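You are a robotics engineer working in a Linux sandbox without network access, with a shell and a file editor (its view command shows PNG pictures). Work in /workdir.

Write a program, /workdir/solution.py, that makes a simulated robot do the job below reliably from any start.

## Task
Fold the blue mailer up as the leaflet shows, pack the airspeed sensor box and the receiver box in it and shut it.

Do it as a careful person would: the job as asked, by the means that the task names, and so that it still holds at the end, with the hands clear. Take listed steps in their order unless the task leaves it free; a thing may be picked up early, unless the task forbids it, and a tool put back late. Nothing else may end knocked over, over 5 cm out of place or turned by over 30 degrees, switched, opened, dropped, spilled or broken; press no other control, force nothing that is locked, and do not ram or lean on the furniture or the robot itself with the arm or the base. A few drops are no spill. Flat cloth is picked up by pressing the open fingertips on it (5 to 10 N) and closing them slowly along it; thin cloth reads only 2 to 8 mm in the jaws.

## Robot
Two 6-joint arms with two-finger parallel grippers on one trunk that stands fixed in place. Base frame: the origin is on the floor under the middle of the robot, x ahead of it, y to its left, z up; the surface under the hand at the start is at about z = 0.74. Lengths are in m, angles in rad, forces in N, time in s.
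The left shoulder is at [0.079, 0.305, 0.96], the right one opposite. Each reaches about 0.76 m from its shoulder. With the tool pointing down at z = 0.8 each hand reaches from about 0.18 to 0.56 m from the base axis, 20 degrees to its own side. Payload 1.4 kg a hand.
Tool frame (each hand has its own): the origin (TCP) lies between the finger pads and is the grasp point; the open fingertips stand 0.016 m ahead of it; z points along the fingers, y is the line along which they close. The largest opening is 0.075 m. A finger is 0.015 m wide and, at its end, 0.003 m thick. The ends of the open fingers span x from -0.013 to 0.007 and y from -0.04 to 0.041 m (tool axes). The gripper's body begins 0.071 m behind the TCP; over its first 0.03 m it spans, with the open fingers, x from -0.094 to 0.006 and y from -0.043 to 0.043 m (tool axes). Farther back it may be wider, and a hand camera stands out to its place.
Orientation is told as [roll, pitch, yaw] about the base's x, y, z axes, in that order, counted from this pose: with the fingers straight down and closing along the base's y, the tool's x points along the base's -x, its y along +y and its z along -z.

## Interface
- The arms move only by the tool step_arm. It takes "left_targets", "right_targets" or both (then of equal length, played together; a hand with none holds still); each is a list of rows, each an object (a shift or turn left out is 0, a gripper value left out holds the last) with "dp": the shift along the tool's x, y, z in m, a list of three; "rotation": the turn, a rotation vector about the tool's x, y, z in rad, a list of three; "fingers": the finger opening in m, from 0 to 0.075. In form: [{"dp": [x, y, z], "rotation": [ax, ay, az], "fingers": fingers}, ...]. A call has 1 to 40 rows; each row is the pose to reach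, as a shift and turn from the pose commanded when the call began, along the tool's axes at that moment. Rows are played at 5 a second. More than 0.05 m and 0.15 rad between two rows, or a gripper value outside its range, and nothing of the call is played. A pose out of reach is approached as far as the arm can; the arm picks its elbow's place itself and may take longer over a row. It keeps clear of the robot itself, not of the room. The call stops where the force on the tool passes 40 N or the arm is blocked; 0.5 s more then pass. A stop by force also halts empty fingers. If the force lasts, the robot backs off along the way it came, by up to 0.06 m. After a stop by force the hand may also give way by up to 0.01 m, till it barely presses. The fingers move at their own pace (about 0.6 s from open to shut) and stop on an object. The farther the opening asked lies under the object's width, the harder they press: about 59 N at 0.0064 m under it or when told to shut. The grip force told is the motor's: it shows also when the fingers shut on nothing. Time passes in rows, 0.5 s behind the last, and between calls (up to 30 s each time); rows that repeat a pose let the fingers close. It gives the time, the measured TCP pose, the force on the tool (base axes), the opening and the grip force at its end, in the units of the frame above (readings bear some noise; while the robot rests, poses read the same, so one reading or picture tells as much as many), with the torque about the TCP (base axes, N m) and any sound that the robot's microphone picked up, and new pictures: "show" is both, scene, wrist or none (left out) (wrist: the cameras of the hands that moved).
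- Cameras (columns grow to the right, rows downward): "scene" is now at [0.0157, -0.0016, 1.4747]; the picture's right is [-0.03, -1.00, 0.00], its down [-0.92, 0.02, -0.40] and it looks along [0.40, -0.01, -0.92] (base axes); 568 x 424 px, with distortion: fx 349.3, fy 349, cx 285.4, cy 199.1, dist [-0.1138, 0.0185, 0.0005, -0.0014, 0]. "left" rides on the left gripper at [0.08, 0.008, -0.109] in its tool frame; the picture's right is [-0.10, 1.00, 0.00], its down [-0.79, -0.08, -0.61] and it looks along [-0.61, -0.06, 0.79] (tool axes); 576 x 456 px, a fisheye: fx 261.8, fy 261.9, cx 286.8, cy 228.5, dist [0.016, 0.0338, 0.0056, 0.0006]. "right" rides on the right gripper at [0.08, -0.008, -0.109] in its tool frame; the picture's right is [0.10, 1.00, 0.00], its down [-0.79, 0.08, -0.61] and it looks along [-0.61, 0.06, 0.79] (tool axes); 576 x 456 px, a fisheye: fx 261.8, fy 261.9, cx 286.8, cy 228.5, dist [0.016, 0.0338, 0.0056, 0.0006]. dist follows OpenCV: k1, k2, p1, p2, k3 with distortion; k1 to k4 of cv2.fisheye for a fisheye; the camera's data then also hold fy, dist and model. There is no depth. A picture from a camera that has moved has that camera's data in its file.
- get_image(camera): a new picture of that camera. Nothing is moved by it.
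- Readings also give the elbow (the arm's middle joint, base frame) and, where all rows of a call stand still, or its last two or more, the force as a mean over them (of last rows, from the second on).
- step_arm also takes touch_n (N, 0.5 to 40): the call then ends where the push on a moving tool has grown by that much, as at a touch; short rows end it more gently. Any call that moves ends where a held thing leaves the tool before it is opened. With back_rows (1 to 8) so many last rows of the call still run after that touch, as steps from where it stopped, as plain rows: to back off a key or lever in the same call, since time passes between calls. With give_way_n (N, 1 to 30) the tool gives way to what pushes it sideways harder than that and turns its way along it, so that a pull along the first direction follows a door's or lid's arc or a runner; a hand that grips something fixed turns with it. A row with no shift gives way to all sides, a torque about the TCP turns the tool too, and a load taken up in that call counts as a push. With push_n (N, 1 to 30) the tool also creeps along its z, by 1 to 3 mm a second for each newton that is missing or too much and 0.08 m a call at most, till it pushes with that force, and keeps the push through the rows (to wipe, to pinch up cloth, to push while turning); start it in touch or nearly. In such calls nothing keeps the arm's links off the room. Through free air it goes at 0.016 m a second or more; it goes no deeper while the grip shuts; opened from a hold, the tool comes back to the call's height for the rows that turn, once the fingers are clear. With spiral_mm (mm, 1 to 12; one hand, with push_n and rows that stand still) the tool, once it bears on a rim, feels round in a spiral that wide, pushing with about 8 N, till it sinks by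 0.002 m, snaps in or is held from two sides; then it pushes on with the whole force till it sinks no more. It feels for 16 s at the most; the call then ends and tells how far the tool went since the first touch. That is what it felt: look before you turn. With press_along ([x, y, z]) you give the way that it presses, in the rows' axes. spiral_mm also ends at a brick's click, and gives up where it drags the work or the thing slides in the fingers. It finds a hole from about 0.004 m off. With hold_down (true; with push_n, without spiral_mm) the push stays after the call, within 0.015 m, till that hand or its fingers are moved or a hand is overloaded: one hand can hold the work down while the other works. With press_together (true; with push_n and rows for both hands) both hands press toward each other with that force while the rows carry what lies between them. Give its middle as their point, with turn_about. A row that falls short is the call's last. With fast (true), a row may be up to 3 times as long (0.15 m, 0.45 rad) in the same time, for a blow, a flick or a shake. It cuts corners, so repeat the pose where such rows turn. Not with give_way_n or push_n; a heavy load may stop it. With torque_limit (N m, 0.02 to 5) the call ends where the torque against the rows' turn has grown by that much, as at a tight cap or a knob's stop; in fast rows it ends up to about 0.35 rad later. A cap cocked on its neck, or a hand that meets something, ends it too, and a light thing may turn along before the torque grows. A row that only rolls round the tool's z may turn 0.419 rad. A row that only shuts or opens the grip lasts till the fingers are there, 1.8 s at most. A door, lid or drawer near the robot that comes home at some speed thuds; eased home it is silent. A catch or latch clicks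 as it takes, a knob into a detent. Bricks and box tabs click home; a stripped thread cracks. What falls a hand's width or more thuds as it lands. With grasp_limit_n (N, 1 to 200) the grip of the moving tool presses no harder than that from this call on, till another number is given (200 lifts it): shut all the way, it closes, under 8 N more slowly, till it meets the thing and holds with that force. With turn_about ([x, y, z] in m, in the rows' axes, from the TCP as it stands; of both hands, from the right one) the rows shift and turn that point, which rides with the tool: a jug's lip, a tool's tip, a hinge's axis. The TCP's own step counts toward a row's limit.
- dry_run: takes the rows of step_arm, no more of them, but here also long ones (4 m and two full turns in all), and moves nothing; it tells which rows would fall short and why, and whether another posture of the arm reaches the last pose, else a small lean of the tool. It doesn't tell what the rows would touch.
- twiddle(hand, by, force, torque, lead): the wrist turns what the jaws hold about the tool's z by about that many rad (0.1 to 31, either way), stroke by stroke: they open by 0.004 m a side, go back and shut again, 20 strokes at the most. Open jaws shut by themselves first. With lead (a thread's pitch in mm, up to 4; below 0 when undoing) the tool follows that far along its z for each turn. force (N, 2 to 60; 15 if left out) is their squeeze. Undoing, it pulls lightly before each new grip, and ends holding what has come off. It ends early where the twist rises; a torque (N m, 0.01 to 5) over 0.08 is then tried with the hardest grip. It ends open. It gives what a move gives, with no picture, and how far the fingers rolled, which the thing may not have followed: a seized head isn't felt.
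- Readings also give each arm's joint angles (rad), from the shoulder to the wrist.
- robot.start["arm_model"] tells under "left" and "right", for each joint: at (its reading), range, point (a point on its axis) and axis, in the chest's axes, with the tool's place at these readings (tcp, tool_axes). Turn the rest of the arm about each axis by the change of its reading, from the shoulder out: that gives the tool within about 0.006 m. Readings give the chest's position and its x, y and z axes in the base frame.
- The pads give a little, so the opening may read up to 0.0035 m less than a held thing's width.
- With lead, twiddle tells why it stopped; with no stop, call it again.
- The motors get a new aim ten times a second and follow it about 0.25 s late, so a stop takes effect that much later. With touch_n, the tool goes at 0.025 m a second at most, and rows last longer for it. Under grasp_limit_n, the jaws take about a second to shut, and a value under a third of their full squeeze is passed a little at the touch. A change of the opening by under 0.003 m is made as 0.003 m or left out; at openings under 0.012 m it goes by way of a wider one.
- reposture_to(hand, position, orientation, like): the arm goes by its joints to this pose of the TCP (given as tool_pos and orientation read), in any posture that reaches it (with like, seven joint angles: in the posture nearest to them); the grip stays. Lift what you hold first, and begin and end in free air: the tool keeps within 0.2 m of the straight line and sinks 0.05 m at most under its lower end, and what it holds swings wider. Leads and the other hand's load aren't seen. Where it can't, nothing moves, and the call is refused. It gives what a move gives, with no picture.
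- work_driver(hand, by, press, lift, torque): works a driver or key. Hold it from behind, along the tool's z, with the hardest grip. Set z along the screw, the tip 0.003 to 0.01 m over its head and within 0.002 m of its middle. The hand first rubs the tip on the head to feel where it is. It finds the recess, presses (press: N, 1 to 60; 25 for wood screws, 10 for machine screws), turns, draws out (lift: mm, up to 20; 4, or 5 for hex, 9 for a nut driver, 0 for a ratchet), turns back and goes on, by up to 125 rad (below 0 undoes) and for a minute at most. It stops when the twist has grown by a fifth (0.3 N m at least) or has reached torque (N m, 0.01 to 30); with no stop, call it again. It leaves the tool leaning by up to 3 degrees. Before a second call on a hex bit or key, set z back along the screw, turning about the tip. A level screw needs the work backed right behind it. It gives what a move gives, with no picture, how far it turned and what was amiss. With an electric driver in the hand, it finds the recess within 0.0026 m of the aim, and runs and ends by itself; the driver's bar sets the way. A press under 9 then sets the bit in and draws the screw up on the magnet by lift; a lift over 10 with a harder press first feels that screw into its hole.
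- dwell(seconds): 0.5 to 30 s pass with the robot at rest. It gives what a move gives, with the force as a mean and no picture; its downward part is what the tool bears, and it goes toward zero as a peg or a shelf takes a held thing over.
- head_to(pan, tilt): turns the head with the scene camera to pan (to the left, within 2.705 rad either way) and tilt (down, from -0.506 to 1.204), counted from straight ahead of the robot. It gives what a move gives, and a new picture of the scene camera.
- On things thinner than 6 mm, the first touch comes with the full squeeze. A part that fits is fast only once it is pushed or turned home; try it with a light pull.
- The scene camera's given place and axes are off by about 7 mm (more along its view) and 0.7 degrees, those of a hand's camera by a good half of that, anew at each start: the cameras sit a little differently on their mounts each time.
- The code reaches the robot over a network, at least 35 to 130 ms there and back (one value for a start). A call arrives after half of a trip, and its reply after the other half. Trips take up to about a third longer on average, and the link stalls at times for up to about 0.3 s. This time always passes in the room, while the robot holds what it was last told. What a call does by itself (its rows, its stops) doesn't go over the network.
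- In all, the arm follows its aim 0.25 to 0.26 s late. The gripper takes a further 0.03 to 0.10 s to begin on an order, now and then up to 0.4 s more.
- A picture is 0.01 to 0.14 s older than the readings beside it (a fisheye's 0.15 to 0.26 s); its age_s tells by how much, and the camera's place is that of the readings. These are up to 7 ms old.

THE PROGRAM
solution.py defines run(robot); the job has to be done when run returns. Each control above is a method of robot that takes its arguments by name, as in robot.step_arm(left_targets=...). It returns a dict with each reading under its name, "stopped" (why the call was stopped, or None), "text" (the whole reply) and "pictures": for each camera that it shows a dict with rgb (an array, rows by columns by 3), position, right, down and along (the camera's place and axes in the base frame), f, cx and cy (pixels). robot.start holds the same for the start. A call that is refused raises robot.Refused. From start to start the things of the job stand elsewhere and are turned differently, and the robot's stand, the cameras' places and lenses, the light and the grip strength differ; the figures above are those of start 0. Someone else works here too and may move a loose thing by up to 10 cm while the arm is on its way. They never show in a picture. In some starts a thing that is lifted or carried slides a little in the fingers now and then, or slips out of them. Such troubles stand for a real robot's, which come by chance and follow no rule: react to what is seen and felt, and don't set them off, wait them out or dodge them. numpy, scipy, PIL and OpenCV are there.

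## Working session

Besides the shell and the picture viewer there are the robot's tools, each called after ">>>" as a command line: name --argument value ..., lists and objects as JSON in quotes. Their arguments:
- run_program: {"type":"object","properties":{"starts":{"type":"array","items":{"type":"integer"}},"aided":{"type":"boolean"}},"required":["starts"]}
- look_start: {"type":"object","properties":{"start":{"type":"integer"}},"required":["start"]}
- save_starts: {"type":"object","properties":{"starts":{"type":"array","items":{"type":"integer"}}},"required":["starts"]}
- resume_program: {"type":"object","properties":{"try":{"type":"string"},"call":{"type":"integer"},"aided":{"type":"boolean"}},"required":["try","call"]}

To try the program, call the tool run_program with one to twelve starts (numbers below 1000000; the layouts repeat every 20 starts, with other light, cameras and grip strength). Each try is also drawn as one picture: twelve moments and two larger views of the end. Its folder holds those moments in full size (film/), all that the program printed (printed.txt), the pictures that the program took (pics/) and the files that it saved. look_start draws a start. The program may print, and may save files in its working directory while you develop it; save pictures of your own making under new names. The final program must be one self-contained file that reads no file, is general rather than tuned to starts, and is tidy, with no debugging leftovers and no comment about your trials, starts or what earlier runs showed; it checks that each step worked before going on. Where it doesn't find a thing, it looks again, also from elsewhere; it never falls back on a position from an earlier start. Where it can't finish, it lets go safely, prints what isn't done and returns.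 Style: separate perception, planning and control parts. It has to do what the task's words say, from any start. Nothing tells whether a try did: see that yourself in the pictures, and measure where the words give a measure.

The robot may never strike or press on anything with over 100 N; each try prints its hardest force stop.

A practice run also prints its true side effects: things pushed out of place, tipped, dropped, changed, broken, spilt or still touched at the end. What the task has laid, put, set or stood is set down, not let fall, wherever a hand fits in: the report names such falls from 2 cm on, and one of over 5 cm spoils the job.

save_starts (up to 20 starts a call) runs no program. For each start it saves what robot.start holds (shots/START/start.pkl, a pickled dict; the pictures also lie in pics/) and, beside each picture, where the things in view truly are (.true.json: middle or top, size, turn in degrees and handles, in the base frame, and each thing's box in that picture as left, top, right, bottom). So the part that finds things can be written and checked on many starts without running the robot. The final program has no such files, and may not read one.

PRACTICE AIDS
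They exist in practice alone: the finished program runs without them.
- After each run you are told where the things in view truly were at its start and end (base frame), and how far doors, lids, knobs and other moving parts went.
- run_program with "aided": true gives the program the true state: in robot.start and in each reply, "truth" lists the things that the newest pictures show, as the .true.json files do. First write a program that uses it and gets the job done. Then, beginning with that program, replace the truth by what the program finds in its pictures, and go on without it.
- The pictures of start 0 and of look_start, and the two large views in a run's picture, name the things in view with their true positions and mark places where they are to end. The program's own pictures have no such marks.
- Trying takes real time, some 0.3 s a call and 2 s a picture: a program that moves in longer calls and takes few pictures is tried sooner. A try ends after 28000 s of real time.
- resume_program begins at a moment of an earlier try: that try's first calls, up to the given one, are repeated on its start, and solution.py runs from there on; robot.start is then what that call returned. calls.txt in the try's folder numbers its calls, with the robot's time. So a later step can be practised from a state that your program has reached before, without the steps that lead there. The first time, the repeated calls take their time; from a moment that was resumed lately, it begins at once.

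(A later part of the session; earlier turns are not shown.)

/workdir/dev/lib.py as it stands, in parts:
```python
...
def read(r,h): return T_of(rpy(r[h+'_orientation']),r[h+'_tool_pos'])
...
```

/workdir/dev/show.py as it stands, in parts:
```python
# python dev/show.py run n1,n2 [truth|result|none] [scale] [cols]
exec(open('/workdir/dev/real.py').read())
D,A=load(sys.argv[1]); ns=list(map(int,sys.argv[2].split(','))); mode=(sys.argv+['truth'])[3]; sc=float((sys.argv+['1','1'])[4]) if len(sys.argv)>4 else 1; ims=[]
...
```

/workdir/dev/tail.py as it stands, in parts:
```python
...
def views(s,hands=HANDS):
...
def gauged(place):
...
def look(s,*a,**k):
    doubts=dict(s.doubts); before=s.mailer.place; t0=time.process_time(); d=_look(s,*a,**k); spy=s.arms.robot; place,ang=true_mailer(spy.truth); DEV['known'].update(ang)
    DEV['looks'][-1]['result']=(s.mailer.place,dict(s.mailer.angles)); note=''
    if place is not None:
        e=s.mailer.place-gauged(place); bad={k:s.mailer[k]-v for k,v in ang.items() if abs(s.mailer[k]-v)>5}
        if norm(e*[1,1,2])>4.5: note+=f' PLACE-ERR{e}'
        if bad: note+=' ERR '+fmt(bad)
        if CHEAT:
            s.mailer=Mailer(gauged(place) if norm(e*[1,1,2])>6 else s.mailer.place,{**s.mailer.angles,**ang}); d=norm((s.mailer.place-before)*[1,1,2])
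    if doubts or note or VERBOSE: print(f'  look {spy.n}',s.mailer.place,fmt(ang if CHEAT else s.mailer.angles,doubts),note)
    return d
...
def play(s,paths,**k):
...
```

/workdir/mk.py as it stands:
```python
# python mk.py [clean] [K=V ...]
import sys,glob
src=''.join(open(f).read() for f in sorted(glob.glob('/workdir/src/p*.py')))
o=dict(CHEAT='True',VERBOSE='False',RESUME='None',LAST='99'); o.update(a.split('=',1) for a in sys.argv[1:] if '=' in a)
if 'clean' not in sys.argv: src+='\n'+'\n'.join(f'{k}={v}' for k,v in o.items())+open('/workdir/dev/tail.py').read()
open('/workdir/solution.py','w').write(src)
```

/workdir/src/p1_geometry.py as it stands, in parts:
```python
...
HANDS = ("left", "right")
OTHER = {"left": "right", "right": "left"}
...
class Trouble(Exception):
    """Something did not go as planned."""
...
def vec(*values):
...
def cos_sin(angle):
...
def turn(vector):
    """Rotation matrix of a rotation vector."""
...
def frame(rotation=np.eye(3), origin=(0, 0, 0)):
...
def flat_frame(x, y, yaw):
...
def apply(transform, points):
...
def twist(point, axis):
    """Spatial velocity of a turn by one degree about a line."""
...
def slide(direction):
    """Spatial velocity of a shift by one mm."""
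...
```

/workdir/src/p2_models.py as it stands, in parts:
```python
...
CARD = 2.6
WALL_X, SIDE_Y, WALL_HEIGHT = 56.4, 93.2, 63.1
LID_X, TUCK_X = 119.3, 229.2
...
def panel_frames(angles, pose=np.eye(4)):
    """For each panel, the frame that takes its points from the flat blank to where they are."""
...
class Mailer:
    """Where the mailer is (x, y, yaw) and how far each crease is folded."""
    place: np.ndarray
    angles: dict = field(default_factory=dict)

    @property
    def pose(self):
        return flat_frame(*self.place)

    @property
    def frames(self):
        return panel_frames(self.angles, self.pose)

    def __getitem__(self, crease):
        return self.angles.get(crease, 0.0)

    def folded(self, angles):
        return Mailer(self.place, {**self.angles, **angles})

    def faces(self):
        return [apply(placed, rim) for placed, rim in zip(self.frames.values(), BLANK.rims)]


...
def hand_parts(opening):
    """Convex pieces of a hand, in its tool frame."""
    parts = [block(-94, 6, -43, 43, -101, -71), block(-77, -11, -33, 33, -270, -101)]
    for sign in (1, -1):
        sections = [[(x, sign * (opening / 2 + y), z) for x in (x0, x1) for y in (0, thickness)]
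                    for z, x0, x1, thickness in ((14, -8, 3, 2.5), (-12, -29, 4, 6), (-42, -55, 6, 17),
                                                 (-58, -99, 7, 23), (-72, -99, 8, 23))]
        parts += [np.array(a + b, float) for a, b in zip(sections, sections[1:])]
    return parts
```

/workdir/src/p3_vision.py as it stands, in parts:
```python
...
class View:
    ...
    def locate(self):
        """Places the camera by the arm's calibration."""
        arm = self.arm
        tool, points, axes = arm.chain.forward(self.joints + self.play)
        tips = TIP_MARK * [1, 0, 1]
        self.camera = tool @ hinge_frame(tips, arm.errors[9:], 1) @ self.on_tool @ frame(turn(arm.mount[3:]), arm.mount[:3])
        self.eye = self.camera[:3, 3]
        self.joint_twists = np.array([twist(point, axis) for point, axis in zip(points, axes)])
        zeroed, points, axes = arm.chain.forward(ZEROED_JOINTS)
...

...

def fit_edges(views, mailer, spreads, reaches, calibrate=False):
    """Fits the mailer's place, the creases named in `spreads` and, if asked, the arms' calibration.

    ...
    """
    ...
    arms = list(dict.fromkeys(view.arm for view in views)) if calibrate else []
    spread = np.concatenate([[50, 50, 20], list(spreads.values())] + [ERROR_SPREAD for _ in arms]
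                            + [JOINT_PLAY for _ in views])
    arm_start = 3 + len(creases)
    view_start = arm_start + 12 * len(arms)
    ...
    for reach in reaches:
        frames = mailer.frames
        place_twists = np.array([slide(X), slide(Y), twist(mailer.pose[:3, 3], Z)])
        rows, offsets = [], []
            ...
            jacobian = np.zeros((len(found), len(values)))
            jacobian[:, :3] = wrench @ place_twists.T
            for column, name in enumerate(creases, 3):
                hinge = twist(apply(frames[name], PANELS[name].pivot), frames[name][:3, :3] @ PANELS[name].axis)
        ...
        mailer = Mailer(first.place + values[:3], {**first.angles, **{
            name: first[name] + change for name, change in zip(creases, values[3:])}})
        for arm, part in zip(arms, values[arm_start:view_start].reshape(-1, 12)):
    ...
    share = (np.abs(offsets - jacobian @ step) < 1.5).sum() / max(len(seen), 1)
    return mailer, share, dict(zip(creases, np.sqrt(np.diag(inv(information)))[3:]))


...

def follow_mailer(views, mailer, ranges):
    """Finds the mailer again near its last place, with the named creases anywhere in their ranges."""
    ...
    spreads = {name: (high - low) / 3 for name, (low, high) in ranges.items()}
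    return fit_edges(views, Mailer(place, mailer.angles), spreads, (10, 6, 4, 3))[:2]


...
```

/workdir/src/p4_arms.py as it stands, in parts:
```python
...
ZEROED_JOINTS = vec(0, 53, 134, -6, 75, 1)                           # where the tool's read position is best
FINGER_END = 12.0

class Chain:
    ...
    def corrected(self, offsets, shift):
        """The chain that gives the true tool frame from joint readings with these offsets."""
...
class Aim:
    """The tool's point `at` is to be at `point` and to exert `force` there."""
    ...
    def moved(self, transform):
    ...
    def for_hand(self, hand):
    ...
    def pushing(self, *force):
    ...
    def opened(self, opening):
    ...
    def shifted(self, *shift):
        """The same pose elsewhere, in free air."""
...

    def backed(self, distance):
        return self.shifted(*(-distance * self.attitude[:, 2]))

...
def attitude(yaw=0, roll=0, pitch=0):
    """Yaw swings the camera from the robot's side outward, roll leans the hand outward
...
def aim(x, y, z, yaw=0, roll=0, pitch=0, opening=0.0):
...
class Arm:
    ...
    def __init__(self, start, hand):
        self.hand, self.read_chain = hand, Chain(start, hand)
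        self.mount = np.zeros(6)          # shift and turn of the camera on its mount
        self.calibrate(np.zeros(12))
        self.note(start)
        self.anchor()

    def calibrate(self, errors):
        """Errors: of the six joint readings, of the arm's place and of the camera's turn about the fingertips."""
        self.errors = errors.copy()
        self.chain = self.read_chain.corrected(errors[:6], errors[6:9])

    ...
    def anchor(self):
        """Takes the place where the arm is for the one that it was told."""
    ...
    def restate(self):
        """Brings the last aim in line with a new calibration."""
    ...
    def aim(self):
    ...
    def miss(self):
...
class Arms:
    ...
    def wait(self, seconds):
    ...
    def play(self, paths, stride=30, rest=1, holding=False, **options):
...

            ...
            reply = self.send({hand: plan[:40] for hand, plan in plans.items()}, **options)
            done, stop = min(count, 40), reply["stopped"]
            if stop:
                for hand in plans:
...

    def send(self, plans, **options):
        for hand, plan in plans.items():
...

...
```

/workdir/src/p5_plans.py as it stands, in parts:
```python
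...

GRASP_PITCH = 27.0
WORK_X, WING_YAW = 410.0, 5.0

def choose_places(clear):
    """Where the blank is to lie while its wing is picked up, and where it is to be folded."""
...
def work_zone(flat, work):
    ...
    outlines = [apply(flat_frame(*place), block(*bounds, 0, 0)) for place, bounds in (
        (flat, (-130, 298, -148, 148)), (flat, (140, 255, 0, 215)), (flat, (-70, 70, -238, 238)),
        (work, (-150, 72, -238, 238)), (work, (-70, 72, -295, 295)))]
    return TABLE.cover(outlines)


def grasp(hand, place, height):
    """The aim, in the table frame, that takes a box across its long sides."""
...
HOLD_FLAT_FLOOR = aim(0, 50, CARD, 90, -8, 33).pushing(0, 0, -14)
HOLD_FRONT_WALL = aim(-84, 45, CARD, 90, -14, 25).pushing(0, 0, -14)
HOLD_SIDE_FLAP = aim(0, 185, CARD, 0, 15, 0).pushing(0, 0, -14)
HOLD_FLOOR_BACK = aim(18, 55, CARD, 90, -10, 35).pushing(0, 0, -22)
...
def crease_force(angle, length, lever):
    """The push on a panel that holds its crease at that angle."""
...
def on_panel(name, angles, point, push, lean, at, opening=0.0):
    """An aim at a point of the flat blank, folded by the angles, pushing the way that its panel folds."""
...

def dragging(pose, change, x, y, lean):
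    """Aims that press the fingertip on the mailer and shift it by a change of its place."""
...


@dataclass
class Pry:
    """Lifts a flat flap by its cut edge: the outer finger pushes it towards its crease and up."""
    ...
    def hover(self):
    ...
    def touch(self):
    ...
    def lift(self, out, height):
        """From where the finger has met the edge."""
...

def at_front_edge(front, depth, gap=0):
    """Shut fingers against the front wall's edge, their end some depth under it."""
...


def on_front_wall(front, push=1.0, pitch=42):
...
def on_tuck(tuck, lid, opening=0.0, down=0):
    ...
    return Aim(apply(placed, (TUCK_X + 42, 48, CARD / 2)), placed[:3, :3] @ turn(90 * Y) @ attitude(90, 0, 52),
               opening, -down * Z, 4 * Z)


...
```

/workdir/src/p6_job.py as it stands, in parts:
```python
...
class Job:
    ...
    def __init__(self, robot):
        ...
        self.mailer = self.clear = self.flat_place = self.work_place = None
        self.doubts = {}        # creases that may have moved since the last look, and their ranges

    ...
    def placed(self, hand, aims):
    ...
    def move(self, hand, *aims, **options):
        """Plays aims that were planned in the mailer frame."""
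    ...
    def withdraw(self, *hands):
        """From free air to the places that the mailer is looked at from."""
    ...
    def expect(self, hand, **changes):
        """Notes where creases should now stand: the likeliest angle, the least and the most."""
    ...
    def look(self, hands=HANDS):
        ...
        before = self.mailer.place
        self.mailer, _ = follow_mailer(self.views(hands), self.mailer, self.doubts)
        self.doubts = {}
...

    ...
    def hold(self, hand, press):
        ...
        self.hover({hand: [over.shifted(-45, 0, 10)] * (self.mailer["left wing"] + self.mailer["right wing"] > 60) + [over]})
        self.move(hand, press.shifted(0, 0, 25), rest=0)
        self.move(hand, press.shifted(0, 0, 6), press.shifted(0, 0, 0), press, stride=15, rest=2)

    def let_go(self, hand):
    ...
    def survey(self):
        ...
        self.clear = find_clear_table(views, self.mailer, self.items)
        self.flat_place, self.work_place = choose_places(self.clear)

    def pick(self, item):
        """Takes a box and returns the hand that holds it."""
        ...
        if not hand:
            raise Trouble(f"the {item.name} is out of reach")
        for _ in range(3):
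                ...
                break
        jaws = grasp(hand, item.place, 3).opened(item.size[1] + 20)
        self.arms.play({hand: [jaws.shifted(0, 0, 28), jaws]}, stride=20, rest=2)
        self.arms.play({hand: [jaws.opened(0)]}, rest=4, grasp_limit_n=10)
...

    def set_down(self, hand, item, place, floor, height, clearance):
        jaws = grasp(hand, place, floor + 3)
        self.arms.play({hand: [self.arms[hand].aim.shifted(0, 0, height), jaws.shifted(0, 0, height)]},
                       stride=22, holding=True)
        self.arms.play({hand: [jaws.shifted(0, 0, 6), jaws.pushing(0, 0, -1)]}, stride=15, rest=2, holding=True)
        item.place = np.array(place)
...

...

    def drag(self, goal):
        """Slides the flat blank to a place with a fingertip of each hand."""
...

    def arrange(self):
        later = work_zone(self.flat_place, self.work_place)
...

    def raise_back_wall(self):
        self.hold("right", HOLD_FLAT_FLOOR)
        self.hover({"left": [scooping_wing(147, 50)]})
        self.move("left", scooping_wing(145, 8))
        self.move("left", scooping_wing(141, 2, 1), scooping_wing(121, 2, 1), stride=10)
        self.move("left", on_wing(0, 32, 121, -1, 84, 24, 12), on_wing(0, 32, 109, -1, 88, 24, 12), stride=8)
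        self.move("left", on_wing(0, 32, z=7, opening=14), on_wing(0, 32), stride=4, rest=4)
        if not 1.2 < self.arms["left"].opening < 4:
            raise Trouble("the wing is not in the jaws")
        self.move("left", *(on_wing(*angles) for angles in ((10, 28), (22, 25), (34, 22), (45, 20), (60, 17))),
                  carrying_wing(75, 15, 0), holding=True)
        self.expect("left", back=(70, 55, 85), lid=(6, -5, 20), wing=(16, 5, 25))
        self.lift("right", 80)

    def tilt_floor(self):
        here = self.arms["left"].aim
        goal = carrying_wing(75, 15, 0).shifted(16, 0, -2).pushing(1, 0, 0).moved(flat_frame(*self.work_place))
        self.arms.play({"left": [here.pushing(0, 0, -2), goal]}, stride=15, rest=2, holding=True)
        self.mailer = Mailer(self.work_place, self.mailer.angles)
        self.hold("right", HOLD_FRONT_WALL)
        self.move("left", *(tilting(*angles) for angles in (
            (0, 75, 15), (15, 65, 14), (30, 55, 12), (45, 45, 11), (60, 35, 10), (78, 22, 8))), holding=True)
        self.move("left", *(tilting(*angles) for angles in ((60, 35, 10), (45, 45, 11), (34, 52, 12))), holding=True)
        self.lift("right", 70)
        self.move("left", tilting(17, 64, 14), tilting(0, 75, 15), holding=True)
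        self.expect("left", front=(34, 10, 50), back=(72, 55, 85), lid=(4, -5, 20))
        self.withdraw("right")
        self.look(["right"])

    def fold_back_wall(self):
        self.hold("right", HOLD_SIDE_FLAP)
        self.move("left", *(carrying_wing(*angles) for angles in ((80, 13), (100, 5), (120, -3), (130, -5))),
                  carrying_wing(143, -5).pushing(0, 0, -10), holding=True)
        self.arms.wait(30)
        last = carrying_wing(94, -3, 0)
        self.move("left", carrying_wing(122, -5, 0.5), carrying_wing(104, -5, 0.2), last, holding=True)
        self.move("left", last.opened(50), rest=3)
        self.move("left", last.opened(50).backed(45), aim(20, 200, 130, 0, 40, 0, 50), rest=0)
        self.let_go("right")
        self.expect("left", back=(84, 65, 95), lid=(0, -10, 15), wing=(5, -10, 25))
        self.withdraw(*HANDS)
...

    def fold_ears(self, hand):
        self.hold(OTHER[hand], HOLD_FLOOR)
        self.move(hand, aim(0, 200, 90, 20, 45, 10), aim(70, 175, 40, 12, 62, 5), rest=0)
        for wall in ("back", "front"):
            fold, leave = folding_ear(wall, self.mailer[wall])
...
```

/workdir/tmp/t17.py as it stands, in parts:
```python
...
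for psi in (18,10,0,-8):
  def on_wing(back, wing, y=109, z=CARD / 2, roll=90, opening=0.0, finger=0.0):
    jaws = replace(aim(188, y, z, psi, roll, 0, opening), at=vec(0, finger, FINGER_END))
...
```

```bash
cd /workdir
cat > dev/ed.py <<'E'
import glob
def sub(old,new,n=1):
    hits=[p for p in sorted(glob.glob('/workdir/src/p*.py'))+['/workdir/dev/tail.py'] if old in open(p).read()]
    assert len(hits)==1,(len(hits),old[:70]); s=open(hits[0]).read(); assert n==0 or s.count(old)==n,(s.count(old),old[:70]); open(hits[0],'w').write(s.replace(old,new))
def between(a,b,new):
    "replaces from the start of a up to the start of b"
    hits=[p for p in sorted(glob.glob('/workdir/src/p*.py'))+['/workdir/dev/tail.py'] if a in open(p).read()]
    assert len(hits)==1,(len(hits),a[:70]); s=open(hits[0]).read(); assert s.count(a)==1,a; i=s.index(a); j=s.index(b,i+1) if b else len(s); open(hits[0],'w').write(s[:i]+new+s[j:])
E
cat > tmp/e1.py <<'E'
import sys; sys.path.insert(0,'/workdir/dev')
from ed import *
sub("FINGER_END = 12.0","FINGER_END = 16.0")
sub("opening, -down * Z, 4 * Z)","opening, -down * Z, (FINGER_END - 8) * Z)")
sub("((14, -8, 3, 2.5),","((16, -8, 3, 2.5),")
# touch calibration
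sub("""        self.mount = np.zeros(6)          # shift and turn of the camera on its mount
""","""        self.mount = np.zeros(6)          # shift and turn of the camera on its mount
        self.sag = 0.0                    # how much lower the fingers are felt to be than the camera tells
""")
sub("self.chain = self.read_chain.corrected(errors[:6], errors[6:9])","self.chain = self.read_chain.corrected(errors[:6], errors[6:9] - self.sag * Z)")
sub("""        self.eye = self.camera[:3, 3]
""","""        self.camera[2, 3] += arm.sag
        self.eye = self.camera[:3, 3]
""")
sub("""    def backed(self, distance):""","""    def landing(self):
        \"\"\"Aims that come down gently on this one.\"\"\"
        return [self.shifted(0, 0, height) for height in (20, 9, 5, 1)] + [self]

    def backed(self, distance):""")
# stops
sub("""            done, stop = min(count, 40), reply["stopped"]
""","""            done, stop = min(count, 40), reply["stopped"] or ("out of reach" in reply["text"] and "a row fell short")
""")
sub("""    def send(self, plans, **options):""","""    def track(self, hand, aims, mask=np.eye(3), limit=12, **options):
        \"\"\"Goes from aim to aim, leading each by what the hand has lagged so far.\"\"\"
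        lead = np.zeros(3)
        for goal, part in zip(aims, np.broadcast_to(mask, (len(aims), 3, 3))):
            self.play({hand: [replace(goal, point=goal.point + part @ lead)]}, rest=0, **options)
            lead = part @ (lead + 0.7 * (goal.point - apply(self[hand].tool, goal.at)))
            lead *= limit / max(norm(lead), limit)

    def send(self, plans, **options):""")
# tilt in vision
sub("""    angles: dict = field(default_factory=dict)

    @property
    def pose""","""    angles: dict = field(default_factory=dict)
    lift: np.ndarray = field(default_factory=lambda: np.zeros(3))   # height, roll and pitch of its floor

    @property
    def pose""")
sub("return panel_frames(self.angles, self.pose)","return panel_frames(self.angles, self.pose @ frame(turn([*self.lift[1:], 0]), self.lift[0] * Z))")
sub("return Mailer(self.place, {**self.angles, **angles})","return replace(self, angles={**self.angles, **angles})")
sub("def fit_edges(views, mailer, spreads, reaches, calibrate=False):","def fit_edges(views, mailer, spreads, reaches, calibrate=False, lift=0.01):")
sub("np.concatenate([[50, 50, 20], list","np.concatenate([[50, 50, 20, 1.5 * lift, lift, lift], list")
sub("arm_start = 3 + len(creases)","arm_start = 6 + len(creases)")
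sub("place_twists = np.array([slide(X), slide(Y), twist(mailer.pose[:3, 3], Z)])","""middle, axes = mailer.pose[:3, 3], mailer.pose[:3, :3].T
        place_twists = np.array([slide(X), slide(Y), twist(middle, Z), slide(Z), twist(middle, axes[0]), twist(middle, axes[1])])""")
sub("jacobian[:, :3] = wrench","jacobian[:, :6] = wrench")
sub("enumerate(creases, 3):","enumerate(creases, 6):")
sub("for name, change in zip(creases, values[3:])}})","for name, change in zip(creases, values[6:])}}, first.lift + values[3:6])")
sub("np.sqrt(np.diag(inv(information)))[3:]","np.sqrt(np.diag(inv(information)))[6:]")
sub("def follow_mailer(views, mailer, ranges):","def follow_mailer(views, mailer, ranges, lift):")
sub("spreads, (10, 6, 4, 3))[:2]","spreads, (10, 6, 4, 3), lift=lift)[:2]")
sub("follow_mailer(self.views(hands), self.mailer, self.doubts)","follow_mailer(self.views(hands), self.mailer, self.doubts, 0.2 if self.grip is None else 2)")
sub("""        self.doubts = {}        # creases""","""        self.grip = None        # where the wing is pinched, while it is
        self.doubts = {}        # creases""")
# drag
between("def dragging(","@dataclass\nclass Pry",'''def dragging(start, goal):
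    """Aims in the table frame that press a fingertip on the flat blank and take it from place to place."""
    count = 1 + int(max(abs(goal - start) / [25, 25, 10]))
    points = [apply(flat_frame(*place), (95, 75, CARD)) for place in np.linspace(start, goal, count + 1)]
    way = (points[-1] - points[-2]) / (norm(points[-1] - points[-2]) + 0.5)
    points.append(points[-1] + (8 + 0.08 * norm(points[-1] - points[0])) * way)
    return [Aim(point, attitude(0, 12, np.interp(point[0], [320, 560], [0, 25])), force=4.8 * way - 6 * Z)
            for point in points]


''')
between("    def drag(self, goal):","    def arrange(self):",'''    def press_blank(self, goal):
        """Sets a fingertip of each hand on the flat blank and returns their ways to a place."""
        paths = {hand: [each.for_hand(hand) for each in dragging(self.mailer.place * flip, goal * flip)]
                 for hand, flip in zip(HANDS, (vec(1, 1, 1), vec(1, -1, -1)))}
        self.arms.play({hand: [path[0].shifted(0, 0, 50)] for hand, path in paths.items()}, rest=0)
        self.arms.play({hand: path[0].pushing(0, 0, -6).landing() for hand, path in paths.items()}, rest=2)
        return paths

    def feel_table(self):
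        """Takes the fingertips' height from a touch."""
        paths = self.press_blank(self.mailer.place)
        for arm in self.arms.arm.values():
            arm.sag += arm.miss[2] - 1.2
            arm.calibrate(arm.errors)
            arm.restate()
        self.arms.play({hand: [path[0].shifted(0, 0, 70)] for hand, path in paths.items()}, rest=3)

    def drag(self, goal):
        """Slides the flat blank to a place."""
        for _ in range(6):
            if (abs(goal - self.mailer.place) < [9, 15, 4]).all():
                return
            self.arms.play({hand: path + [path[-1], path[-1].pushing(0, 0, -3), path[-1].shifted(0, 0, 10), path[-1].shifted(0, 0, 70)]
                            for hand, path in self.press_blank(goal).items()}, rest=3)
            self.mailer = replace(self.mailer, place=self.mailer.place + 0.85 * (goal - self.mailer.place))
            self.look()

''')
sub("""        self.flat_place, self.work_place = choose_places(self.clear)
""","""        self.flat_place, self.work_place = choose_places(self.clear)
        self.feel_table()
""")
sub("""        self.move(hand, press.shifted(0, 0, 25), rest=0)
        self.move(hand, press.shifted(0, 0, 6), press.shifted(0, 0, 0), press, stride=15, rest=2)""","""        self.move(hand, press.shifted(0, 0, 25), rest=0)
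        self.move(hand, *replace(press, point=press.point + 2 * Z).landing(), rest=2)""")
sub("jaws = grasp(hand, item.place, 3).opened(item.size[1] + 20)\n        self.arms.play({hand: [jaws.shifted(0, 0, 28), jaws]}, stride=20, rest=2)","jaws = grasp(hand, item.place, GRASP_HEIGHT).opened(item.size[1] + 20)\n        self.arms.play({hand: [jaws.shifted(0, 0, 30), *jaws.landing()]}, rest=2)")
sub("jaws = grasp(hand, place, floor + 3)","jaws = grasp(hand, place, floor + GRASP_HEIGHT)")
sub("[jaws.shifted(0, 0, 6), jaws.pushing(0, 0, -1)]}, stride=15,","jaws.pushing(0, 0, -1).landing()}, stride=20,")
sub("GRASP_PITCH = 27.0","GRASP_PITCH, GRASP_HEIGHT = 27.0, 5.0")
sub("""        (flat, (-130, 298, -148, 148)), (flat, (140, 255, 0, 215)), (flat, (-70, 70, -238, 238)),
        (work, (-150, 72, -238, 238)), (work, (-70, 72, -295, 295)))]""","""        (flat, (-130, 298, -152, 152)), (flat, (140, 250, 0, 215)), (flat, (-70, 70, -238, 238)),
        (work, (-150, 90, -238, 238)), (work, (-70, 60, -310, 310)))]""")
# wing
between("def on_wing(","def at_front_edge(",'''def on_wing(back, wing, y=109, z=CARD / 2, yaw=14, opening=0.0, finger=0.0):
    """The jaws about the lid's wing; `finger` is the tool's y that is placed."""
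    jaws = replace(aim(GRIP_X, y, z, yaw, 90, 0, opening), at=vec(0, finger, FINGER_END))
    return jaws.moved(panel_frames({"back": back, "left wing": wing})["left wing"])


def scooping_wing(y, z, down=0):
    return replace(on_wing(0, 43, yaw=0, opening=24, finger=12), point=vec(GRIP_X, y, z)).pushing(0, 0, -down)


def carrying_wing(grip, back, wing, push=1.0, down=0.0):
    """The back wall is turned by way of the lid and its wing, pinched at x = grip.

    What a push downward does to the wall is taken off the push sideways.
    """
    cos, sin = cos_sin(back)
    force = push * crease_force(back, 180, WALL_HEIGHT)
    top = on_panel("back", {"back": back}, (LID_X, 100, CARD / 2), force, (), Z)
    if down:
        top = top.pushing(-max(force + down * cos, 0) / sin, 0, -down)
    tool = frame(origin=(grip - GRIP_X) * vec(cos, 0, sin)) @ on_wing(back, wing).tool
    return replace(top, attitude=tool[:3, :3], at=apply(inv(tool), top.point))


def tilting(grip, front, back, wing):
    """The same with the front wall held on the table, so that the floor rises about it."""
    return carrying_wing(grip, back, wing, 0).moved(inv(panel_frames({"front": front})["front"]))


''')
sub("WORK_X, WING_YAW = 410.0, 5.0","WORK_X, WING_YAW, GRIP_X = 410.0, 5.0, 188.0")
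between("    def raise_back_wall(self):","    def fold_ears(self, hand):",'''    def raise_back_wall(self):
        arm = self.arms["left"]
        self.hold("right", HOLD_FLAT_FLOOR)
        self.hover({"left": [scooping_wing(147, 50)]})
        self.move("left", *scooping_wing(144, 1, 0.5).landing(), rest=0)
        self.move("left", scooping_wing(119, 1, 0.5), stride=10)
        self.move("left", on_wing(0, 42, 119, -1, 4, 24, 12), on_wing(0, 42, 109, -1, 14, 24, 12), stride=8)
        self.move("left", on_wing(0, 42, z=7, opening=14), on_wing(0, 42), stride=4, rest=4)
        if not 1.2 < arm.opening < 4:
            raise Trouble("the wing is not in the jaws")
        grip = self.grip = GRIP_X + arm.miss @ self.mailer.pose[:3, 0] + 3
        self.move("left", *(carrying_wing(grip, *angles) for angles in ((10, 36), (22, 30), (34, 25), (47, 21), (60, 17), (72, 15))),
                  holding=True)
        self.move("left", carrying_wing(grip, 72, 15, 0), holding=True)
        self.expect("left", back=(60, 45, 80), lid=(12, -5, 25), wing=(15, 5, 25), front=(0, -3, 5))
        self.lift("right", 80)

    def tilt_floor(self):
        here, grip = self.arms["left"].aim, self.grip
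        goal = carrying_wing(grip, 72, 15, 0).shifted(16, 0, -4).pushing(1, 0, 0).moved(flat_frame(*self.work_place + [8, 0, -4]))
        self.arms.play({"left": [here.pushing(0, 0, -1), goal]}, stride=15, rest=2, holding=True)
        self.mailer = Mailer(self.work_place, self.mailer.angles)
        self.hold("right", HOLD_FRONT_WALL)
        self.move("left", *(tilting(grip, *angles) for angles in (
            (0, 68, 15), (15, 62, 14), (30, 55, 12), (45, 45, 11), (60, 35, 10), (78, 22, 8))), holding=True)
        self.move("left", *(tilting(grip, *angles) for angles in ((60, 35, 10), (45, 45, 11), (34, 50, 12))), holding=True)
        self.lift("right", 70)
        self.move("left", tilting(grip, 17, 58, 14), tilting(grip, 0, 64, 15).shifted(4, 0, -3), holding=True)
        self.expect("left", front=(34, 10, 50), back=(58, 45, 80), lid=(6, -5, 20))
        self.withdraw("right")
        self.look(["right"])

    def fold_back_wall(self):
        grip = self.grip
        self.hold("right", HOLD_SIDE_FLAP)
        path = ((70, 14, 0), (82, 12, 2), (95, 7, 5), (108, 2, 5), (120, -3, 5), (132, -5, 5), (143, -5, 6), (143, -5, 6))
        ways = [self.mailer.pose[:3, :3] @ turn(-back * Y) @ Z for back, _, _ in path]
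        self.arms.track("left", self.placed("left", [carrying_wing(grip, back, wing, 1, down) for back, wing, down in path]),
                        [np.outer(way, way) for way in ways], holding=True)
        self.arms.wait(30)
        last = carrying_wing(grip, 88, -3, 0)
        self.move("left", carrying_wing(grip, 122, -5, 0.5), carrying_wing(grip, 104, -5, 0.2), last, holding=True)
        self.move("left", last.opened(50), rest=3)
        self.grip = None
        self.move("left", last.opened(50).backed(45), aim(20, 200, 130, 0, 40, 0, 50), rest=0)
        self.let_go("right")
        self.expect("left", back=(84, 50, 95), lid=(0, -10, 35), wing=(5, -10, 25))
        self.withdraw(*HANDS)
        self.look()

    def fold_front_wall(self, hand="right"):
        self.hold(OTHER[hand], HOLD_FLOOR_BACK)
        front = self.mailer["front"]
        start = at_front_edge(front, 18, gap=12)
        self.move(hand, aim(-110, 100, 100, 90, -10, 15), start.shifted(0, 0, 40), start)
        self.arms.track(hand, self.placed(hand, [
            at_front_edge(front, 18), *(at_front_edge(angle, depth) for angle, depth in ((50, 15), (68, 12)) if angle > front + 5),
            on_front_wall(82, pitch=36), *map(on_front_wall, (97, 112, 127, 138)), on_front_wall(142, 1.8)]))
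        self.arms.wait(30)
        self.move(hand, on_front_wall(120, 0.4), on_front_wall(95, 0.2), on_front_wall(70, 0))
        self.lift(hand, 60)
        self.withdraw(hand)
        self.let_go(OTHER[hand])
        self.expect(hand, front=(82, 20, 95), back=(self.mailer["back"], 65, 95))
        self.withdraw(OTHER[hand])
        self.look()

''')
sub("""    def fold_ears(self, hand):
""","""    def fold_ears(self, hand):
        if min(self.mailer["front"], self.mailer["back"]) < 72:
            raise Trouble("the walls are not up")
""")
sub("gauged(place) if norm(e*[1,1,2])>6 else","gauged(place) if norm(e*[1,1,2])>4.5 else")
E
python tmp/e1.py && python dev/mock3.py 0,36,-70 && python mk.py
```

```text
0.0 7 fold_ears ['right'] {'chest': (6, 'r')} 
0.0 9 roll_side ['right'] {'gap': (14, 'root-', 'root+')} 
0.0 12 roll_side ['left'] {'gap': (14, 'body', 'root+')} 
0.0 13 fold_wing ['left'] {'gap': (12, 'fin+', 'body')} 
0.0 14 fold_wing ['right'] {'gap': (12, 'body', 'tip+')} 
0.0 17 fold_tuck [] {'lean': (6, 'l')} 
time 627
36.0 5 fold_back_wall [] {'lean': (4, 'l')} 
36.0 7 fold_ears ['right'] {'chest': (6, 'r')} 
36.0 9 roll_side ['right'] {'gap': (14, 'root-', 'root+')} 
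36.0 12 roll_side ['left'] {'gap': (14, 'body', 'root+')} 
36.0 13 fold_wing ['left'] {'lean': (3, 'l'), 'gap': (12, 'fin+', 'body')} 
36.0 14 fold_wing ['right'] {'gap': (12, 'body', 'tip+')} 
36.0 17 fold_tuck [] {'lean': (7, 'l')} 
time 627
-70.0 7 fold_ears ['right'] {'lean': (4, 'r'), 'chest': (6, 'r')} 
-70.0 9 roll_side ['right'] {'gap': (14, 'root-', 'root+')} 
-70.0 12 roll_side ['left'] {'gap': (14, 'body', 'root+')} 
-70.0 13 fold_wing ['left'] {'gap': (12, 'fin+', 'body')} 
-70.0 14 fold_wing ['right'] {'lean': (6, 'r'), 'gap': (12, 'body', 'tip+')} 
-70.0 17 fold_tuck [] {'lean': (7, 'r')} 
time 627
```

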